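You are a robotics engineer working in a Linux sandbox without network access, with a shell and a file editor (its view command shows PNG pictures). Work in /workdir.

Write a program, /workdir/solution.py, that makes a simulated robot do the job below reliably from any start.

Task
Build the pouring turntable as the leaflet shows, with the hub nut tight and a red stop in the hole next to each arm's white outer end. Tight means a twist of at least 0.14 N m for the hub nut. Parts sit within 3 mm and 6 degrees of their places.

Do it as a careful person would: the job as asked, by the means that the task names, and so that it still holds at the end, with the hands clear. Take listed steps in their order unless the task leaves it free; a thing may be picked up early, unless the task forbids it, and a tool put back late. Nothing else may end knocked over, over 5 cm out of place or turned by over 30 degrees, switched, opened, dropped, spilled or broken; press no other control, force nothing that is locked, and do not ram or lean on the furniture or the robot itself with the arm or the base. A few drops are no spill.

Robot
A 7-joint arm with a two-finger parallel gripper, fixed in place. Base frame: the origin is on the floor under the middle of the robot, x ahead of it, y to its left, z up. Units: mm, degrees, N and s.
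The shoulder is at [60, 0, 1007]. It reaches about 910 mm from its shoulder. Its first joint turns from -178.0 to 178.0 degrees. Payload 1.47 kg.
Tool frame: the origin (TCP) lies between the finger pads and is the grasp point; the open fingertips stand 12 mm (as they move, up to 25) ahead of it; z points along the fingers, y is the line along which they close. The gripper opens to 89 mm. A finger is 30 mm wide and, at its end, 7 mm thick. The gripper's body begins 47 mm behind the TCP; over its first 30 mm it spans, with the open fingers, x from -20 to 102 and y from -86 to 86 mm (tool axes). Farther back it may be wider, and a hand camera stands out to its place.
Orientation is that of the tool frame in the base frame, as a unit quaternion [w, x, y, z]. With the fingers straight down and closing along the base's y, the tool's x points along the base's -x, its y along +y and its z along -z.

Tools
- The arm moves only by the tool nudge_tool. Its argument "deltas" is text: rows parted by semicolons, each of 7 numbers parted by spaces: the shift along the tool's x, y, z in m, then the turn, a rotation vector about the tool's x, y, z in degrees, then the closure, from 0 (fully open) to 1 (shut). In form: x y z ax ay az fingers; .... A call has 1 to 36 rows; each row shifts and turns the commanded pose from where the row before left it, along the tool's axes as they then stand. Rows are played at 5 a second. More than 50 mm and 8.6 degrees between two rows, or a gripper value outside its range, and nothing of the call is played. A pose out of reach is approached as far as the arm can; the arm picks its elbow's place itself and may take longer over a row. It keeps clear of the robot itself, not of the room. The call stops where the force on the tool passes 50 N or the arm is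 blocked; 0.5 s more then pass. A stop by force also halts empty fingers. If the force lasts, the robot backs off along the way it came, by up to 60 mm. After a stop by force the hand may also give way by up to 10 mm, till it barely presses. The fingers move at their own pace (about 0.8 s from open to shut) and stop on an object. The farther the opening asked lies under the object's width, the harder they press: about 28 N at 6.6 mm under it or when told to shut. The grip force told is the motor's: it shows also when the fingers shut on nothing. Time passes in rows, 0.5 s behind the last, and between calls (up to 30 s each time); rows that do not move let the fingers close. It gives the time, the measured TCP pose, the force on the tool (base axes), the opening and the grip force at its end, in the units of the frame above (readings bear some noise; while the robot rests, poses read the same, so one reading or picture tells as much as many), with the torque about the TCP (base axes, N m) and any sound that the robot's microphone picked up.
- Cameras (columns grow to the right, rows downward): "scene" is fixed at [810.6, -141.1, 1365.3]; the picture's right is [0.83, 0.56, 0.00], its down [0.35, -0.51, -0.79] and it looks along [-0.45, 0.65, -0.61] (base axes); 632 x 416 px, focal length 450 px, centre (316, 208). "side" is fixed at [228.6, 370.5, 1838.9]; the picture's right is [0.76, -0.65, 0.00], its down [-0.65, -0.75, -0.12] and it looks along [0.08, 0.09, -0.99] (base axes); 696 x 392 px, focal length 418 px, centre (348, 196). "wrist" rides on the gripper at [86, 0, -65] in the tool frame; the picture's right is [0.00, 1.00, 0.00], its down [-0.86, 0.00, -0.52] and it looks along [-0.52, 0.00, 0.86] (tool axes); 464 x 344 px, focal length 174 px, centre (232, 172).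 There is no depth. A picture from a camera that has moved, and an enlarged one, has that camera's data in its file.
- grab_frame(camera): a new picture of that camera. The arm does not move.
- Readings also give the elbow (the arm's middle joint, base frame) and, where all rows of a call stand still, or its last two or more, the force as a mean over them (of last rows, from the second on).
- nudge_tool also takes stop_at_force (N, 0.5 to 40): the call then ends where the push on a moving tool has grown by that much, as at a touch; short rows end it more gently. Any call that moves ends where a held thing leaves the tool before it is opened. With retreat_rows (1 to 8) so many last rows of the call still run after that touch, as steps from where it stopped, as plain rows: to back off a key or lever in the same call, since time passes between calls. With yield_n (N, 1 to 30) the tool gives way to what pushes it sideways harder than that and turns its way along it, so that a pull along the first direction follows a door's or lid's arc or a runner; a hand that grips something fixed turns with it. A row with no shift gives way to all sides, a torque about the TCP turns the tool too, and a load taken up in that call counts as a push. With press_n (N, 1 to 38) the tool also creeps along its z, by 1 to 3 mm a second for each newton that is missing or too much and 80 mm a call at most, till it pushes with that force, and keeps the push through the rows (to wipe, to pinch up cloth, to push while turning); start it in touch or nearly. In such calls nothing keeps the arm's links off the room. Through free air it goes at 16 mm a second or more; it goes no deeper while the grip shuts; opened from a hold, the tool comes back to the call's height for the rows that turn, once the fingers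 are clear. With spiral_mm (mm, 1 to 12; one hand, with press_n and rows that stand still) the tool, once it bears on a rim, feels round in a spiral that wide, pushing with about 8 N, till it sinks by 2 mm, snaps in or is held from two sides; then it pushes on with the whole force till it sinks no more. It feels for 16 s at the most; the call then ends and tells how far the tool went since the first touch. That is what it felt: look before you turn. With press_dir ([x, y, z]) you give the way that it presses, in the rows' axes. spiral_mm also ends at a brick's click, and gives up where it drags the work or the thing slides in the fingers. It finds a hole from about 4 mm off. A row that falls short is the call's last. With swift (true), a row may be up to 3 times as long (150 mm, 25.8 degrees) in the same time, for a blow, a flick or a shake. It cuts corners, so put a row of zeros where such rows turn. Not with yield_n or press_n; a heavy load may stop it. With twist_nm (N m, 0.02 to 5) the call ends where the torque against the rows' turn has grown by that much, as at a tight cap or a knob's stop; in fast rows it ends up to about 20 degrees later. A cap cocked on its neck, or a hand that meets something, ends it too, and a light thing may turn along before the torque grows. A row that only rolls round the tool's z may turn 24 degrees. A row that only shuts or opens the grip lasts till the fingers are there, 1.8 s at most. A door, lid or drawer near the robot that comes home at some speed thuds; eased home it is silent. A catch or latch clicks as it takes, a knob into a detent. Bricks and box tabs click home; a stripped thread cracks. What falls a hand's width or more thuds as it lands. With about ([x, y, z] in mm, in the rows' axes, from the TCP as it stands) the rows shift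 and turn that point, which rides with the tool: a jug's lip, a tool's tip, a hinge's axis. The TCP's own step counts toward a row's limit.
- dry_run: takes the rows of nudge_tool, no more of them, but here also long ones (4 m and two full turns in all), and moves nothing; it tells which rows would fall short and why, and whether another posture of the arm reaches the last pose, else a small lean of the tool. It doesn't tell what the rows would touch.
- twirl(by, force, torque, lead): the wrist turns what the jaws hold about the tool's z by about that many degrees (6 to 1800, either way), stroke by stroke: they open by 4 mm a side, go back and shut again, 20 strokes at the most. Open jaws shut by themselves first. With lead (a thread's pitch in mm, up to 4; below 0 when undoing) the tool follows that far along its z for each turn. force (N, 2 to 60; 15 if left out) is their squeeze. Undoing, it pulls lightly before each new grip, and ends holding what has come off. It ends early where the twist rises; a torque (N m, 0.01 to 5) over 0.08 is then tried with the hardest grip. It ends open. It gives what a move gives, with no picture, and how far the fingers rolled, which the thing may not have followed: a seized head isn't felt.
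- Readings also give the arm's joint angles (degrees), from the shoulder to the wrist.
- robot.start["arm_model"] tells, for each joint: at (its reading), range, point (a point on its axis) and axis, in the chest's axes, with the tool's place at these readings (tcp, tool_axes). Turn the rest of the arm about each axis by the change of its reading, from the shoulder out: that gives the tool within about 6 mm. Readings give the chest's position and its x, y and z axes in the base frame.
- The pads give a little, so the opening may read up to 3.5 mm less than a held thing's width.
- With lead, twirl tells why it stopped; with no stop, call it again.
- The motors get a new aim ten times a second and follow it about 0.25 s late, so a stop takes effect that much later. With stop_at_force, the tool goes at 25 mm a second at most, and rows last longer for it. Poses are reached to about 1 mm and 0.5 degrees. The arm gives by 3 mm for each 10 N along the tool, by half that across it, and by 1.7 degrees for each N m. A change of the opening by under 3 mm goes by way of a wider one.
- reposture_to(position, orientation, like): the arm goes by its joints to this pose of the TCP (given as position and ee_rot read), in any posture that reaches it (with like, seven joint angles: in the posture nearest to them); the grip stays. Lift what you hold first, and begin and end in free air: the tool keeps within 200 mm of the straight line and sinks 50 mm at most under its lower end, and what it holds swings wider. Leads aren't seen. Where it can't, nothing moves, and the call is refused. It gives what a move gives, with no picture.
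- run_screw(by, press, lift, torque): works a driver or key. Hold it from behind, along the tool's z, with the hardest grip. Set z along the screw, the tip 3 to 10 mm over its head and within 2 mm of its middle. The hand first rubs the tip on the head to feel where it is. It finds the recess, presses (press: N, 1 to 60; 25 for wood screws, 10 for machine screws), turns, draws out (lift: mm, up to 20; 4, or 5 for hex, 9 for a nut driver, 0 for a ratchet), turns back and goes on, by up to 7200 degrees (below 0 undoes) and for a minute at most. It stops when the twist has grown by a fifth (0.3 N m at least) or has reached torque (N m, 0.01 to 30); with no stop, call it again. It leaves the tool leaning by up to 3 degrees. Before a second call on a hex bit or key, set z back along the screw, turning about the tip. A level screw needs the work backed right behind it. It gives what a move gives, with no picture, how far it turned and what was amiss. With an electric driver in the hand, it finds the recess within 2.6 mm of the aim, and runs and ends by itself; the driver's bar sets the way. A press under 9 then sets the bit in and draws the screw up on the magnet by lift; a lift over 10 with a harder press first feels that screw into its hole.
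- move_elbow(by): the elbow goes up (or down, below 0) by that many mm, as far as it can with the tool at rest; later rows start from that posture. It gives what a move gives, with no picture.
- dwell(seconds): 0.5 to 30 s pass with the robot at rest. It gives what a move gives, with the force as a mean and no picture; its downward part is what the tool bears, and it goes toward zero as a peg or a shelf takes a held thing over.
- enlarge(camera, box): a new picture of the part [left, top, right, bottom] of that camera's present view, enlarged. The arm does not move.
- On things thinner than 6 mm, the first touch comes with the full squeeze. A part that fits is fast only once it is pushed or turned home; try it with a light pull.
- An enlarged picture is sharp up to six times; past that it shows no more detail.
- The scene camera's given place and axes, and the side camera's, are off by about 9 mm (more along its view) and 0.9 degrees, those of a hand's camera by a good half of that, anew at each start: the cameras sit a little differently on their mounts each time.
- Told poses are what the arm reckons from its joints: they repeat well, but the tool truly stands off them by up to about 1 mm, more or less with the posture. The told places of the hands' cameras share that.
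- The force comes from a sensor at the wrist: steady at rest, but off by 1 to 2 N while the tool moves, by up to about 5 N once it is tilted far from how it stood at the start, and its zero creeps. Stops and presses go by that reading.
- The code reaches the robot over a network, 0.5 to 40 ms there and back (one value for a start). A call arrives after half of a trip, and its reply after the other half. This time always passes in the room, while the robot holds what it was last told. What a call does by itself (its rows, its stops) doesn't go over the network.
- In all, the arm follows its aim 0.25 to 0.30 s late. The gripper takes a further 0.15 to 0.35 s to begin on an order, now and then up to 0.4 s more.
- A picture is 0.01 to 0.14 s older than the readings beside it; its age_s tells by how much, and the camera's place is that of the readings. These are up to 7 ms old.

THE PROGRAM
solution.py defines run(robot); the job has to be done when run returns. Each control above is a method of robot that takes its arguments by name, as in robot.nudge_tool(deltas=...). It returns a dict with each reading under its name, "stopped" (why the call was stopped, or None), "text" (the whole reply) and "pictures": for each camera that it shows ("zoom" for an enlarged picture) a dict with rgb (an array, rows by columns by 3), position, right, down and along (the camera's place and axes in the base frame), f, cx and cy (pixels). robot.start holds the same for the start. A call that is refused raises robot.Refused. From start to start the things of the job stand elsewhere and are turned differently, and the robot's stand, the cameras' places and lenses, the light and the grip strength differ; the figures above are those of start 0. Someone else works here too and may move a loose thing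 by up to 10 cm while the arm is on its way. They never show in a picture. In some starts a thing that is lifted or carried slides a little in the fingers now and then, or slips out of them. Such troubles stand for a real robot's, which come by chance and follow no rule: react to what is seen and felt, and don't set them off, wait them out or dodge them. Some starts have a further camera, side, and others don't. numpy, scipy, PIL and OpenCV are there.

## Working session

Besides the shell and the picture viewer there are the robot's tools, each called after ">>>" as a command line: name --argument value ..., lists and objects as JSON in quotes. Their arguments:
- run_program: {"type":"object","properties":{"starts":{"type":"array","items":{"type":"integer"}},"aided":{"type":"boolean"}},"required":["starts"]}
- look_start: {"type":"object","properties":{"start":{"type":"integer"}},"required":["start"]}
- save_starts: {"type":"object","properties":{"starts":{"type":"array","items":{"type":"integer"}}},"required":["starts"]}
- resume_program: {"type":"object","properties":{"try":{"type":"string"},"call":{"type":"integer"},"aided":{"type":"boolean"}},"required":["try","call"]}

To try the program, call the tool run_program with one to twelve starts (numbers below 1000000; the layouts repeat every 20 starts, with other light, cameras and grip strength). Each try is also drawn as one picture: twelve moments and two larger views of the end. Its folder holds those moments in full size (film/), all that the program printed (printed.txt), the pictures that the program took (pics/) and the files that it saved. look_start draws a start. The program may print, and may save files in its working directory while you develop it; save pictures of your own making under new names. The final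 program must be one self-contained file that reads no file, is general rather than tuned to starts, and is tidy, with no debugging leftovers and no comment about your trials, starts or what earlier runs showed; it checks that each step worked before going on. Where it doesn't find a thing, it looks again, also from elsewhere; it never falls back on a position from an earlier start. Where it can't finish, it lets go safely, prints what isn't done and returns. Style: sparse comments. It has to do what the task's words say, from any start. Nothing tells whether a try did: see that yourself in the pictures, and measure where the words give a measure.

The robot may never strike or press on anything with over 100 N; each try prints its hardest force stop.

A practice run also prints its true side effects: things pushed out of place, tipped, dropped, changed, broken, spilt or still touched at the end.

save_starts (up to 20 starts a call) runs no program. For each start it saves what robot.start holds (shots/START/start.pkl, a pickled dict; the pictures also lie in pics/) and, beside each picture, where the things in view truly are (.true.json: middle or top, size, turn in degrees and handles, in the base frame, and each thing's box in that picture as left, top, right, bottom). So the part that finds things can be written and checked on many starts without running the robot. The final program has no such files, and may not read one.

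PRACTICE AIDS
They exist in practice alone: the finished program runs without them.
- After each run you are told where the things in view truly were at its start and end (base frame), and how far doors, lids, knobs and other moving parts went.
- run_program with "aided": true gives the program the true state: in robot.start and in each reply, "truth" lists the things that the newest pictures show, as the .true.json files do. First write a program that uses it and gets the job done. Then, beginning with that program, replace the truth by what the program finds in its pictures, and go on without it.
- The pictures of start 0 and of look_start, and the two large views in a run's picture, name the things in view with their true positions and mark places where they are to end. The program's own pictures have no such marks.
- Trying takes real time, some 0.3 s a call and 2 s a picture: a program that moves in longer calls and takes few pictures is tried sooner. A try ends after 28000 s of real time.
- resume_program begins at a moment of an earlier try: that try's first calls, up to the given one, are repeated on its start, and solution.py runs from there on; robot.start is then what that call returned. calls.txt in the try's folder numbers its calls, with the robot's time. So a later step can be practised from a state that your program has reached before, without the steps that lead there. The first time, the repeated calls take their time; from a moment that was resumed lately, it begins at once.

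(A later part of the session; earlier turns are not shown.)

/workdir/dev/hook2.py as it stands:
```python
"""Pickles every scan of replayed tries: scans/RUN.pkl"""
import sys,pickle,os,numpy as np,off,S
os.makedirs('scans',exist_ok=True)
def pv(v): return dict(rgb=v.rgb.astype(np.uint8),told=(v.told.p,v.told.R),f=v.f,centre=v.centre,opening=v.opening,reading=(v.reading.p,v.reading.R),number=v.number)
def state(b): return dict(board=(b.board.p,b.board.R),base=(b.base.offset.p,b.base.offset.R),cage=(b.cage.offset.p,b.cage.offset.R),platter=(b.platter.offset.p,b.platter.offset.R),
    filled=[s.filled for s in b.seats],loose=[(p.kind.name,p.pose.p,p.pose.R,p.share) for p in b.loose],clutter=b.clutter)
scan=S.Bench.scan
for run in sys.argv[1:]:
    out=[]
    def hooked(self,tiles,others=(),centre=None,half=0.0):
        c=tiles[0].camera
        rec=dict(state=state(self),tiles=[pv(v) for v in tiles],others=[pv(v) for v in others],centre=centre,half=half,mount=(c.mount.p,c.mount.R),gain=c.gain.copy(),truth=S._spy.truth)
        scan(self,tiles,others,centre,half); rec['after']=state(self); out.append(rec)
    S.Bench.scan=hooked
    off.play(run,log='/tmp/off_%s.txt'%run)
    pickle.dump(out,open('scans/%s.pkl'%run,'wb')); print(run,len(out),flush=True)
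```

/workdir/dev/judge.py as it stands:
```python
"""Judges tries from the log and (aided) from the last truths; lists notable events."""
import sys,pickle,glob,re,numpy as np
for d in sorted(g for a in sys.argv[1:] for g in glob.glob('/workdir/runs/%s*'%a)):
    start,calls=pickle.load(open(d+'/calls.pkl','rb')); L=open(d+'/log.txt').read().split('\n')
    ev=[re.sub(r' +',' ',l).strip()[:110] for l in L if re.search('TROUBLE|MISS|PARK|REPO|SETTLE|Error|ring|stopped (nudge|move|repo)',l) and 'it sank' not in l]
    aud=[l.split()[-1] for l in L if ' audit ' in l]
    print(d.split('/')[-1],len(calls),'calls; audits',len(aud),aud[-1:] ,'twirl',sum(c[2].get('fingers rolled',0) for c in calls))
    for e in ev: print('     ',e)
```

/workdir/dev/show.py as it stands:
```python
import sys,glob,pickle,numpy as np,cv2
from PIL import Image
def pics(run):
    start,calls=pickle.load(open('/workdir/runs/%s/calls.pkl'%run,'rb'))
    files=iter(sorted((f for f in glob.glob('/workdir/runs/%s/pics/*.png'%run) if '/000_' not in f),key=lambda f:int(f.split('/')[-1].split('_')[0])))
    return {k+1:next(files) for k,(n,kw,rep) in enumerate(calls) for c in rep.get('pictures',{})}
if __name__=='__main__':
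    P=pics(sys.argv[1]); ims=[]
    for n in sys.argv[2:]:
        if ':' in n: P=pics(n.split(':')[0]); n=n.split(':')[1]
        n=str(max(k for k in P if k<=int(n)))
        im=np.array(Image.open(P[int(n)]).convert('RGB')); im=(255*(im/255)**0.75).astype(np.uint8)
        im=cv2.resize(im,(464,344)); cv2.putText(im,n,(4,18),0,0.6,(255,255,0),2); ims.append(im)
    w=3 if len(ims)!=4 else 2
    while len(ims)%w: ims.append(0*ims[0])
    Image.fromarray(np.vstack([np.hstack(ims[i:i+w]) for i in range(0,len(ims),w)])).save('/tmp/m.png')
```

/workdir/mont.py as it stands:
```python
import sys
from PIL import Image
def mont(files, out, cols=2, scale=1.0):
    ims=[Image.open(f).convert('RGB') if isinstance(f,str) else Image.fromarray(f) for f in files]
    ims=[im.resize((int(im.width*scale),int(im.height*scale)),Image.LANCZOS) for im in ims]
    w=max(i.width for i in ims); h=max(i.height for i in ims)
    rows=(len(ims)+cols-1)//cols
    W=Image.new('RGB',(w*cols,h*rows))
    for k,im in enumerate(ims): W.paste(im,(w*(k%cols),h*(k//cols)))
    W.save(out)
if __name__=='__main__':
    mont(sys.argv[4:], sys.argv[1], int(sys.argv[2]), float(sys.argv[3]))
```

>>> run_program --starts '[0,3,6,9,12,13,11,18]' --aided true

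```text
start 0: the program ran to its end; ended at 1086 s after 578 calls; force stops 0; side effects: none; picture: runs/014_start0/film.png
truly, at the start (base frame, mm): ball cage middle [662.0, 341.0, 749.0], turned 61.0 degrees; steel ball middle [580.0, 197.0, 750.0], turned -174.0 degrees; steel ball middle [493.0, 412.0, 750.0], turned 31.0 degrees; steel ball middle [499.0, 282.0, 750.0], turned 57.0 degrees; steel ball middle [411.0, 280.0, 750.0], turned 170.0 degrees; steel ball middle [554.0, 513.0, 750.0], turned -17.0 degrees; steel ball middle [365.0, 342.0, 750.0], turned 60.0 degrees; turntable platter middle [233.0, 778.0, 756.0], turned -45.0 degrees; turntable arm middle [-34.0, 724.0, 748.0], turned 145.0 degrees; canvas stop middle [179.0, 465.0, 747.0], turned -103.0 degrees; turntable arm middle [94.0, 677.0, 748.0], turned 45.0 degrees; canvas stop middle [262.0, 511.0, 758.0], turned 12.0 degrees; turntable arm middle [113.0, 602.0, 748.0], turned -127.0 degrees; canvas stop middle [281.0, 443.0, 760.0], turned -45.0 degrees; turntable arm middle [176.0, 595.0, 748.0], turned 45.0 degrees; canvas stop middle [357.0, 434.0, 749.0], turned 135.0 degrees
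truly, at the end (base frame, mm): ball cage middle [389.0, 558.0, 769.0], turned -147.0 degrees; steel ball middle [332.0, 521.0, 770.0], turned 68.0 degrees; steel ball middle [446.0, 596.0, 770.0], turned -106.0 degrees; steel ball middle [393.0, 490.0, 770.0], turned -36.0 degrees; steel ball middle [385.0, 626.0, 770.0], turned -136.0 degrees; steel ball middle [450.0, 528.0, 770.0], turned -152.0 degrees; steel ball middle [328.0, 589.0, 770.0], turned 104.0 degrees; turntable platter middle [389.0, 558.0, 795.0], turned 172.0 degrees; turntable arm middle [307.0, 570.0, 795.0], turned 172.0 degrees; canvas stop middle [374.0, 436.0, 807.0], turned 164.0 degrees; turntable arm middle [471.0, 546.0, 795.0], turned -9.0 degrees; canvas stop middle [511.0, 540.0, 807.0], turned -43.0 degrees; turntable arm middle [401.0, 640.0, 795.0], turned 81.0 degrees; canvas stop middle [408.0, 680.0, 807.0], turned -111.0 degrees; turntable arm middle [378.0, 476.0, 795.0], turned -96.0 degrees; canvas stop middle [357.0, 435.0, 749.0], turned 135.0 degrees
Not done: there is no progress. Still to be fitted: stop.

start 3: the program ran to its end; ended at 730 s after 402 calls; force stops 0; side effects: none; picture: runs/014_start3/film.png
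truly, at the start (base frame, mm): ball cage middle [636.0, 412.0, 749.0], turned 167.0 degrees; steel ball middle [563.0, 551.0, 750.0], turned 50.0 degrees; steel ball middle [648.0, 214.0, 750.0], turned -129.0 degrees; steel ball middle [568.0, 262.0, 750.0], turned -156.0 degrees; steel ball middle [283.0, 485.0, 750.0], turned 111.0 degrees; steel ball middle [595.0, 187.0, 750.0], turned -107.0 degrees; steel ball middle [560.0, 133.0, 750.0], turned -22.0 degrees; turntable platter middle [269.0, 743.0, 756.0], turned -45.0 degrees; turntable arm middle [59.0, 692.0, 748.0], turned -2.0 degrees; canvas stop middle [298.0, 580.0, 758.0], turned 140.0 degrees; turntable arm middle [129.0, 641.0, 748.0], turned 45.0 degrees; canvas stop middle [242.0, 451.0, 758.0], turned 80.0 degrees; turntable arm middle [170.0, 600.0, 748.0], turned 45.0 degrees; canvas stop middle [316.0, 408.0, 760.0], turned -45.0 degrees; turntable arm middle [211.0, 559.0, 748.0], turned 45.0 degrees; canvas stop middle [370.0, 406.0, 758.0], turned 160.0 degrees
truly, at the end (base frame, mm): ball cage middle [424.0, 523.0, 769.0], turned -174.0 degrees; steel ball middle [396.0, 460.0, 770.0], turned 80.0 degrees; steel ball middle [492.0, 530.0, 770.0], turned -98.0 degrees; steel ball middle [464.0, 468.0, 770.0], turned -135.0 degrees; steel ball middle [452.0, 584.0, 770.0], turned 102.0 degrees; steel ball middle [356.0, 515.0, 770.0], turned -63.0 degrees; steel ball middle [384.0, 578.0, 770.0], turned 29.0 degrees; turntable platter middle [424.0, 523.0, 795.0], turned -89.0 degrees; turntable arm middle [341.0, 522.0, 795.0], turned -180.0 degrees; canvas stop middle [422.0, 646.0, 807.0], turned 120.0 degrees; turntable arm middle [507.0, 524.0, 795.0], turned 1.0 degrees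; canvas stop middle [301.0, 522.0, 807.0], turned 97.0 degrees; turntable arm middle [425.0, 440.0, 795.0], turned -90.0 degrees; canvas stop middle [426.0, 401.0, 807.0], turned -51.0 degrees; turntable arm middle [423.0, 606.0, 795.0], turned 91.0 degrees; canvas stop middle [547.0, 525.0, 807.0], turned -142.0 degrees

start 6: the program ran to its end; ended at 818 s after 451 calls; force stops 0; side effects: none; picture: runs/014_start6/film.png
truly, at the start (base frame, mm): ball cage middle [713.0, 427.0, 749.0], turned -69.0 degrees; steel ball middle [691.0, 273.0, 750.0], turned -101.0 degrees; steel ball middle [428.0, 426.0, 750.0], turned 149.0 degrees; steel ball middle [681.0, 162.0, 750.0], turned -111.0 degrees; steel ball middle [400.0, 320.0, 739.0], turned -4.0 degrees; steel ball middle [738.0, 243.0, 750.0], turned -89.0 degrees; steel ball middle [502.0, 289.0, 750.0], turned -136.0 degrees; turntable platter middle [328.0, 765.0, 756.0], turned -46.0 degrees; turntable arm middle [159.0, 682.0, 748.0], turned 45.0 degrees; canvas stop middle [267.0, 461.0, 747.0], turned -12.0 degrees; turntable arm middle [200.0, 641.0, 748.0], turned 45.0 degrees; canvas stop middle [365.0, 419.0, 758.0], turned -114.0 degrees; turntable arm middle [241.0, 600.0, 748.0], turned 45.0 degrees; canvas stop middle [343.0, 375.0, 747.0], turned -33.0 degrees; turntable arm middle [282.0, 559.0, 748.0], turned 45.0 degrees; canvas stop middle [426.0, 369.0, 760.0], turned -45.0 degrees
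truly, at the end (base frame, mm): ball cage middle [495.0, 522.0, 769.0], turned 45.0 degrees; steel ball middle [429.0, 540.0, 770.0], turned -71.0 degrees; steel ball middle [478.0, 589.0, 770.0], turned 169.0 degrees; steel ball middle [447.0, 475.0, 770.0], turned -71.0 degrees; steel ball middle [561.0, 504.0, 770.0], turned 16.0 degrees; steel ball middle [512.0, 456.0, 770.0], turned -59.0 degrees; steel ball middle [544.0, 571.0, 770.0], turned -105.0 degrees; turntable platter middle [495.0, 523.0, 795.0], turned 0.0 degrees; turntable arm middle [577.0, 523.0, 795.0], turned -1.0 degrees; canvas stop middle [618.0, 522.0, 807.0], turned 53.0 degrees; turntable arm middle [495.0, 606.0, 795.0], turned 90.0 degrees; canvas stop middle [495.0, 646.0, 807.0], turned -14.0 degrees; turntable arm middle [495.0, 440.0, 795.0], turned -90.0 degrees; canvas stop middle [372.0, 522.0, 807.0], turned -22.0 degrees; turntable arm middle [412.0, 522.0, 795.0], turned -179.0 degrees; canvas stop middle [495.0, 400.0, 807.0], turned -44.0 degrees

start 9: the program ran to its end; ended at 1114 s after 591 calls; force stops 0; side effects: none; picture: runs/014_start9/film.png
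truly, at the start (base frame, mm): ball cage middle [605.0, 272.0, 749.0], turned -45.0 degrees; steel ball middle [533.0, 93.0, 750.0], turned -21.0 degrees; steel ball middle [281.0, 235.0, 739.0], turned -14.0 degrees; steel ball middle [441.0, 267.0, 750.0], turned 108.0 degrees; steel ball middle [559.0, 156.0, 750.0], turned 6.0 degrees; steel ball middle [389.0, 132.0, 739.0], turned -15.0 degrees; steel ball middle [560.0, 431.0, 750.0], turned 166.0 degrees; turntable platter middle [233.0, 636.0, 756.0], turned -45.0 degrees; turntable arm middle [20.0, 604.0, 748.0], turned 77.0 degrees; canvas stop middle [278.0, 515.0, 758.0], turned 142.0 degrees; turntable arm middle [94.0, 535.0, 748.0], turned 45.0 degrees; canvas stop middle [247.0, 385.0, 758.0], turned 28.0 degrees; turntable arm middle [110.0, 470.0, 748.0], turned -129.0 degrees; canvas stop middle [297.0, 336.0, 749.0], turned -97.0 degrees; turntable arm middle [176.0, 453.0, 748.0], turned 45.0 degrees; canvas stop middle [337.0, 293.0, 758.0], turned 120.0 degrees
truly, at the end (base frame, mm): steel ball middle [456.0, 413.0, 770.0], turned -168.0 degrees; steel ball middle [359.0, 479.0, 770.0], turned 119.0 degrees; steel ball middle [321.0, 422.0, 770.0], turned 81.0 degrees; steel ball middle [351.0, 361.0, 770.0], turned -83.0 degrees; steel ball middle [427.0, 474.0, 770.0], turned -1.0 degrees; turntable platter middle [389.0, 417.0, 795.0], turned 177.0 degrees; turntable arm middle [384.0, 334.0, 795.0], turned -94.0 degrees; canvas stop middle [393.0, 540.0, 807.0], turned 53.0 degrees; turntable arm middle [306.0, 421.0, 795.0], turned 178.0 degrees; canvas stop middle [381.0, 294.0, 807.0], turned -174.0 degrees; turntable arm middle [392.0, 501.0, 795.0], turned 89.0 degrees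; canvas stop middle [297.0, 336.0, 749.0], turned -97.0 degrees; turntable arm middle [471.0, 413.0, 795.0], turned -4.0 degrees; canvas stop middle [511.0, 410.0, 807.0], turned 172.0 degrees; hub nut middle [389.0, 417.0, 820.0], turned -88.0 degrees; turntable base middle [389.0, 417.0, 781.0], turned -45.0 degrees
Not done: there is no progress. Still to be fitted: stop.

start 12: the program ran to its end; ended at 730 s after 417 calls; force stops 0; side effects: none; picture: runs/014_start12/film.png
truly, at the start (base frame, mm): ball cage middle [655.0, 368.0, 749.0], turned 21.0 degrees; steel ball middle [457.0, 249.0, 750.0], turned -157.0 degrees; steel ball middle [524.0, 168.0, 750.0], turned 154.0 degrees; steel ball middle [506.0, 321.0, 750.0], turned 122.0 degrees; steel ball middle [246.0, 342.0, 739.0], turned -30.0 degrees; steel ball middle [388.0, 381.0, 750.0], turned -141.0 degrees; steel ball middle [582.0, 223.0, 750.0], turned -10.0 degrees; turntable platter middle [198.0, 743.0, 756.0], turned -45.0 degrees; turntable arm middle [-32.0, 684.0, 748.0], turned 166.0 degrees; canvas stop middle [137.0, 437.0, 747.0], turned 78.0 degrees; turntable arm middle [59.0, 641.0, 748.0], turned 45.0 degrees; canvas stop middle [187.0, 387.0, 747.0], turned -120.0 degrees; turntable arm middle [100.0, 600.0, 748.0], turned 45.0 degrees; canvas stop middle [257.0, 380.0, 754.0], turned -131.0 degrees; turntable arm middle [135.0, 520.0, 748.0], turned 44.0 degrees; canvas stop middle [314.0, 364.0, 758.0], turned 54.0 degrees
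truly, at the end (base frame, mm): ball cage middle [354.0, 524.0, 769.0], turned 85.0 degrees; steel ball middle [360.0, 592.0, 770.0], turned -126.0 degrees; steel ball middle [409.0, 485.0, 770.0], turned -165.0 degrees; steel ball middle [349.0, 457.0, 770.0], turned 140.0 degrees; steel ball middle [292.0, 495.0, 770.0], turned -20.0 degrees; steel ball middle [297.0, 563.0, 770.0], turned -121.0 degrees; steel ball middle [415.0, 553.0, 770.0], turned 21.0 degrees; turntable platter middle [354.0, 524.0, 795.0], turned -89.0 degrees; turntable arm middle [355.0, 441.0, 795.0], turned -89.0 degrees; canvas stop middle [356.0, 401.0, 807.0], turned 83.0 degrees; turntable arm middle [353.0, 607.0, 795.0], turned 90.0 degrees; canvas stop middle [232.0, 523.0, 807.0], turned -99.0 degrees; turntable arm middle [271.0, 523.0, 795.0], turned -180.0 degrees; canvas stop middle [478.0, 526.0, 807.0], turned 51.0 degrees; turntable arm middle [437.0, 525.0, 795.0], turned 1.0 degrees; canvas stop middle [352.0, 647.0, 807.0], turned 146.0 degrees

start 13: the program ran to its end; ended at 736 s after 401 calls; force stops 0; side effects: none; picture: runs/014_start13/film.png
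truly, at the start (base frame, mm): ball cage middle [617.0, 369.0, 749.0], turned -5.0 degrees; steel ball middle [393.0, 198.0, 739.0], turned -137.0 degrees; steel ball middle [548.0, 209.0, 750.0], turned -47.0 degrees; steel ball middle [570.0, 95.0, 750.0], turned 92.0 degrees; steel ball middle [538.0, 134.0, 750.0], turned 69.0 degrees; steel ball middle [648.0, 209.0, 750.0], turned -157.0 degrees; steel ball middle [426.0, 297.0, 750.0], turned 126.0 degrees; turntable platter middle [233.0, 707.0, 756.0], turned -45.0 degrees; turntable arm middle [-23.0, 684.0, 748.0], turned 39.0 degrees; canvas stop middle [277.0, 570.0, 758.0], turned -51.0 degrees; turntable arm middle [83.0, 596.0, 748.0], turned -137.0 degrees; canvas stop middle [242.0, 412.0, 760.0], turned -45.0 degrees; turntable arm middle [135.0, 565.0, 748.0], turned 45.0 degrees; canvas stop middle [286.0, 409.0, 758.0], turned 59.0 degrees; turntable arm middle [176.0, 524.0, 748.0], turned 45.0 degrees; canvas stop middle [292.0, 322.0, 758.0], turned -41.0 degrees
truly, at the end (base frame, mm): ball cage middle [389.0, 488.0, 769.0], turned 34.0 degrees; steel ball middle [384.0, 556.0, 770.0], turned -117.0 degrees; steel ball middle [328.0, 518.0, 770.0], turned -6.0 degrees; steel ball middle [450.0, 459.0, 770.0], turned 131.0 degrees; steel ball middle [394.0, 421.0, 770.0], turned 108.0 degrees; steel ball middle [332.0, 450.0, 770.0], turned -119.0 degrees; steel ball middle [445.0, 527.0, 770.0], turned 146.0 degrees; turntable platter middle [389.0, 488.0, 795.0], turned -89.0 degrees; turntable arm middle [390.0, 406.0, 795.0], turned -89.0 degrees; canvas stop middle [388.0, 612.0, 807.0], turned -54.0 degrees; turntable arm middle [471.0, 489.0, 795.0], turned 1.0 degrees;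 canvas stop middle [391.0, 366.0, 807.0], turned -7.0 degrees; turntable arm middle [305.0, 488.0, 795.0], turned -179.0 degrees; canvas stop middle [266.0, 487.0, 807.0], turned 81.0 degrees; turntable arm middle [388.0, 572.0, 795.0], turned 90.0 degrees; canvas stop middle [511.0, 491.0, 807.0], turned -34.0 degrees

start 11: the program ran to its end; ended at 781 s after 429 calls; force stops 0; side effects: none; picture: runs/014_start11/film.png
truly, at the start (base frame, mm): ball cage middle [566.0, 356.0, 749.0], turned 62.0 degrees; steel ball middle [399.0, 186.0, 750.0], turned -178.0 degrees; steel ball middle [488.0, 120.0, 750.0], turned -167.0 degrees; steel ball middle [271.0, 252.0, 739.0], turned 50.0 degrees; steel ball middle [503.0, 228.0, 750.0], turned -132.0 degrees; steel ball middle [472.0, 467.0, 750.0], turned 36.0 degrees; steel ball middle [521.0, 187.0, 750.0], turned 91.0 degrees; turntable platter middle [168.0, 740.0, 756.0], turned 139.0 degrees; turntable arm middle [-84.0, 647.0, 748.0], turned 111.0 degrees; canvas stop middle [57.0, 451.0, 747.0], turned -22.0 degrees; turntable arm middle [23.0, 606.0, 748.0], turned 45.0 degrees; canvas stop middle [156.0, 510.0, 749.0], turned -58.0 degrees; turntable arm middle [64.0, 565.0, 748.0], turned 45.0 degrees; canvas stop middle [211.0, 419.0, 758.0], turned -152.0 degrees; turntable arm middle [105.0, 524.0, 748.0], turned 45.0 degrees; canvas stop middle [187.0, 314.0, 747.0], turned 4.0 degrees
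truly, at the end (base frame, mm): ball cage middle [318.0, 488.0, 769.0], turned 93.0 degrees; steel ball middle [379.0, 457.0, 770.0], turned 85.0 degrees; steel ball middle [314.0, 556.0, 770.0], turned -77.0 degrees; steel ball middle [258.0, 518.0, 770.0], turned -138.0 degrees; steel ball middle [262.0, 450.0, 770.0], turned 138.0 degrees; steel ball middle [376.0, 525.0, 770.0], turned 52.0 degrees; steel ball middle [323.0, 420.0, 770.0], turned 60.0 degrees; turntable platter middle [318.0, 487.0, 795.0], turned 115.0 degrees; turntable arm middle [353.0, 412.0, 795.0], turned -66.0 degrees; canvas stop middle [430.0, 540.0, 807.0], turned 20.0 degrees; turntable arm middle [393.0, 523.0, 795.0], turned 25.0 degrees; canvas stop middle [369.0, 376.0, 807.0], turned 53.0 degrees; turntable arm middle [242.0, 453.0, 795.0], turned -155.0 degrees; canvas stop middle [265.0, 598.0, 807.0], turned -96.0 degrees; turntable arm middle [282.0, 563.0, 795.0], turned 116.0 degrees; canvas stop middle [206.0, 436.0, 807.0], turned 39.0 degrees

start 18: the program ran to its end; ended at 316 s after 259 calls; force stops 0; side effects: none; picture: runs/014_start18/film.png
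truly, at the start (base frame, mm): ball cage middle [584.0, 327.0, 749.0], turned -87.0 degrees; steel ball middle [363.0, 186.0, 750.0], turned -36.0 degrees; steel ball middle [363.0, 250.0, 750.0], turned -12.0 degrees; steel ball middle [411.0, 199.0, 750.0], turned 41.0 degrees; steel ball middle [310.0, 326.0, 750.0], turned 93.0 degrees; steel ball middle [399.0, 101.0, 739.0], turned 110.0 degrees; steel ball middle [568.0, 113.0, 750.0], turned 28.0 degrees; turntable platter middle [266.0, 665.0, 756.0], turned 44.0 degrees; turntable arm middle [30.0, 722.0, 748.0], turned 79.0 degrees; canvas stop middle [186.0, 439.0, 758.0], turned -156.0 degrees; turntable arm middle [59.0, 571.0, 748.0], turned 45.0 degrees; canvas stop middle [194.0, 332.0, 747.0], turned -107.0 degrees; turntable arm middle [100.0, 530.0, 748.0], turned 45.0 degrees; canvas stop middle [286.0, 366.0, 749.0], turned 136.0 degrees; turntable arm middle [141.0, 489.0, 748.0], turned 45.0 degrees; canvas stop middle [284.0, 298.0, 760.0], turned -45.0 degrees
truly, at the end (base frame, mm): ball cage middle [354.0, 453.0, 769.0], turned -64.0 degrees; steel ball middle [286.0, 457.0, 770.0], turned -6.0 degrees; steel ball middle [392.0, 509.0, 770.0], turned 9.0 degrees; steel ball middle [324.0, 514.0, 770.0], turned 82.0 degrees; steel ball middle [315.0, 397.0, 770.0], turned 93.0 degrees; steel ball middle [422.0, 448.0, 770.0], turned 151.0 degrees; steel ball middle [383.0, 391.0, 770.0], turned 59.0 degrees; turntable platter middle [353.0, 453.0, 795.0], turned 0.0 degrees; turntable arm middle [30.0, 722.0, 748.0], turned 79.0 degrees; canvas stop middle [186.0, 439.0, 758.0], turned -156.0 degrees; turntable arm middle [59.0, 571.0, 748.0], turned 45.0 degrees; canvas stop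 middle [194.0, 332.0, 747.0], turned -107.0 degrees; turntable arm middle [100.0, 530.0, 748.0], turned 45.0 degrees; canvas stop middle [286.0, 366.0, 749.0], turned 136.0 degrees; turntable arm middle [141.0, 489.0, 748.0], turned 45.0 degrees; canvas stop middle [284.0, 298.0, 760.0], turned -45.0 degrees
Not done: there is no progress. Still to be fitted: hub nut, arm, arm, arm, arm, stop, stop, stop, stop.
```

```bash
cd /workdir/dev
python3 judge.py 014 | awk '{k=$0; sub(/^ *[0-9]+ [0-9]+ /,"",k); if(k==p){n++} else {if(n)print "        x"n+1; n=0; print}; p=k}' | cut -c1-130; cp S.py S014.py
```

```text
014_start0 578 calls; audits 16 ['xxxxxxxxxxxxxx.xxx'] twirl 2161.0
      34 42 TROUBLE the grip missed the cage
      396 712 TROUBLE there is no grasp on the stop
        x6
      577 1085 TROUBLE the stop is no longer there
014_start11 429 calls; audits 6 ['xxxxxxxxxxxxxxxxxx'] twirl 2142.0
      27 30 TROUBLE the cage has moved
      32 35 TROUBLE the cage is no longer there
      382 691 TROUBLE there is no grasp on the stop
      399 726 PARK [192.4 580.5 774.1] 30.00 90.00
014_start12 417 calls; audits 6 ['xxxxxxxxxxxxxxxxxx'] twirl 2173.0
      140 175 ring 0 9.00
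      294 551 stopped nudge_tool stopped in row 11: the held thing left the tool; the commanded pose is now the meas
      294 551 TROUBLE a move was cut short: stopped in row 11: the held thing left the tool; the commanded pose is n
014_start13 401 calls; audits 4 ['xxxxxxxxxxxxxxxxxx'] twirl 2146.0
      202 261 PARK [477.2 361.8 774.3] 40.00 0.00
014_start18 259 calls; audits 3 ['xxxxxxxx..........'] twirl 0
      98 127 ring 0 9.00
        x2
      126 170 ring 34 0.76
      192 261 TROUBLE the hub nut is no longer there
        x7
014_start3 402 calls; audits 5 ['xxxxxxxxxxxxxxxxxx'] twirl 2142.0
      58 76 ring 0 9.00
      195 263 PARK [450.7 376.1 776.7] 40.00 0.00
014_start6 451 calls; audits 8 ['xxxxxxxxxxxxxxxxxx'] twirl 2142.0
      62 83 ring 0 9.00
        x3
      204 289 PARK [511.7 351.4 781.8] 30.00 90.00
      223 321 PARK [521.6 343.2 774.6] 60.00 0.00
      324 634 stopped nudge_tool stopped in row 8: the held thing left the tool; the commanded pose is now the measu
      324 634 TROUBLE a move was cut short: stopped in row 8: the held thing left the tool; the commanded pose is no
014_start9 591 calls; audits 18 ['xxxxxxxxxxxxxx.xxx'] twirl 2122.0
      234 474 stopped nudge_tool stopped in row 1: the held thing left the tool; the commanded pose is now the measu
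      234 474 TROUBLE a move was cut short: stopped in row 1: the held thing left the tool; the commanded pose is no
      391 709 TROUBLE there is no grasp on the stop
```

```bash
cd /workdir/dev; F='elbow|track|inhand|lower|sits|parent'; awk '$1>=186 && $1<=215' ../runs/014_start18/log.txt | grep -v -E "$F" | cut -c1-200; echo; awk '$1>=366 && $1<=432' ../runs/014_start0/log.txt | grep -v -E "$F" | cut -c1-200; echo;  awk '$1>=360 && $1<=420' ../runs/014_start9/log.txt | grep -v -E "$F" | cut -c1-200; for a in "014_start12 288 312" "014_start6 318 342" "014_start9 228 252"; do set -- $a; echo $1; awk -v a=$2 -v b=$3 '$1>=a && $1<=b' ../runs/$1/log.txt | grep -v -E "$F" | cut -c1-200; done; python3 show.py 014_start18 189 192 199 014_start0:378 014_start9:372 014_start9:391
```

```text
192  261 inspect stop:87(e2) stop:95(e2 t89/90) [408.6 289.3 741.9]
192  261 TROUBLE the hub nut is no longer there
200  264 survey hub :93(t24 z4) hub :45(t89 z4) arm:99(e2) arm:99(e3) arm:96(e4) arm:99(e3) stop:89(e2) stop:87(e2) stop:83(e2) stop:97(e2 t88/90)
204  270 inspect stop:88(e2) [410.2 287.4 741.9]
204  270 TROUBLE the hub nut is no longer there
210  277 inspect  [563.1 -84.4 741.9]
210  277 TROUBLE the hub nut is no longer there

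377  672 inspect stop:99(e2 t90/90) [361.6 438.3 741.5]
386  693 TURNED [ 0.1 -0.4  0.5] [ 0.4 -0.3  0.3]
392  705 audit xxxxxxxxxxxxxx.xxx
396  712 inspect stop:99(e1 t89/90) [311.9 480.1 741.5]
396  712 TROUBLE there is no grasp on the stop
398  714 AGAIN 0.49 [-0.1 -0.1 -0. ] <pic 398>
403  728 audit xxxxxxxxxxxxxx.xxx
407  735 inspect stop:98(e1 t89/90) [361.8 438.  741.5]
415  756 TURNED [ 0.3 -0.5 -0.3] [ 0.8 -1.1  0. ]
420  766 audit xxxxxxxxxxxxxx.xxx
425  774 inspect  [312.1 480.3 741.5]
425  774 TROUBLE there is no grasp on the stop
427  776 AGAIN 0.51 [ 0.1 -0.4 -0. ] <pic 427>
431  788 audit xxxxxxxxxxxxxx.xxx

371  667 inspect stop:92(e2 t89/90) [301.3 335.7 742. ]
379  688 TURNED [-0.3  0.3 -0.2] [-0.5  0.2 -0.3]
385  700 audit xxxxxxxxxxxxxx.xxx
391  709 inspect stop:84(e2 t90/90) [310.  339.3 742. ]
391  709 TROUBLE there is no grasp on the stop
393  711 AGAIN 0.46 [ 0.1 -0.2 -0. ] <pic 393>
397  723 audit xxxxxxxxxxxxxx.xxx
403  732 inspect stop:54(e4 t100/90) [301.2 335.8 742. ]
412  754 TURNED [-0.  -0.3  0.7] [-0.3  0.3 -0.2]
417  765 audit xxxxxxxxxxxxxx.xxx
014_start12
289  542 pregrasp arm 0.93 [ 0.3  0.  -0.2] [ 0.3 -0.6 -0. ] <pic 289>
292  547 gripped 24.10 [-0.1  0.5  1.4]
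294  551   stopped nudge_tool stopped in row 11: the held thing left the tool; the commanded pose is now the measured one
294  551 TROUBLE a move was cut short: stopped in row 11: the held thing left the tool; the commanded pose is now the measured one
301  553 survey arm:96(e2) stop:86(e2) stop:85(e2) stop:84(e2) stop:84(e2 t46/51)
304  557 AGAIN 0.55 [-0.1 -0.1 -0. ] <pic 304>
309  571 audit xxxxxxxxxx.xxx....
014_start6
319  625 pregrasp arm 0.97 [ 0.2  0.  -0.3] [ 0.2 -0.8 -0.1] <pic 319>
322  630 gripped 24.00 [0.2 0.3 0.5]
324  634   stopped nudge_tool stopped in row 8: the held thing left the tool; the commanded pose is now the measured one
324  634 TROUBLE a move was cut short: stopped in row 8: the held thing left the tool; the commanded pose is now the measured one
331  636 survey arm:95(e3) stop:85(e2) stop:84(e1 t4/0) stop:82(e2) stop:81(e2)
333  639 AGAIN 0.52 [-0.2  0.1 -0. ] <pic 333>
337  653 audit xxxxxxxxxxxx.x....
341  661 inspect arm:96(e3) stop:82(e2) [243.1 598.7 743. ]
341  661 plan arm 1.03 37 [ 0.   0.  23.4] 0.00 [530.5   1.4  45.9  28.2]
014_start9
229  467 pregrasp arm 0.93 [-0.2  0.1  0.2] [ 0.  -0.3  0. ] <pic 229>
232  472 gripped 24.00 [-0.4  0.4 -0.3]
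234  474   stopped nudge_tool stopped in row 1: the held thing left the tool; the commanded pose is now the measured one
234  474 TROUBLE a move was cut short: stopped in row 1: the held thing left the tool; the commanded pose is now the measured one
241  477 survey arm:94(e1) arm:99(e2) arm:97(e2) stop:97(e2) stop:94(e2) stop:84(e2) stop:97(e2 t88/90)
243  480 AGAIN 0.76 [ 0.1 -0.1  0. ] <pic 243>
248  494 audit xxxxxxxxxx..x.....
```

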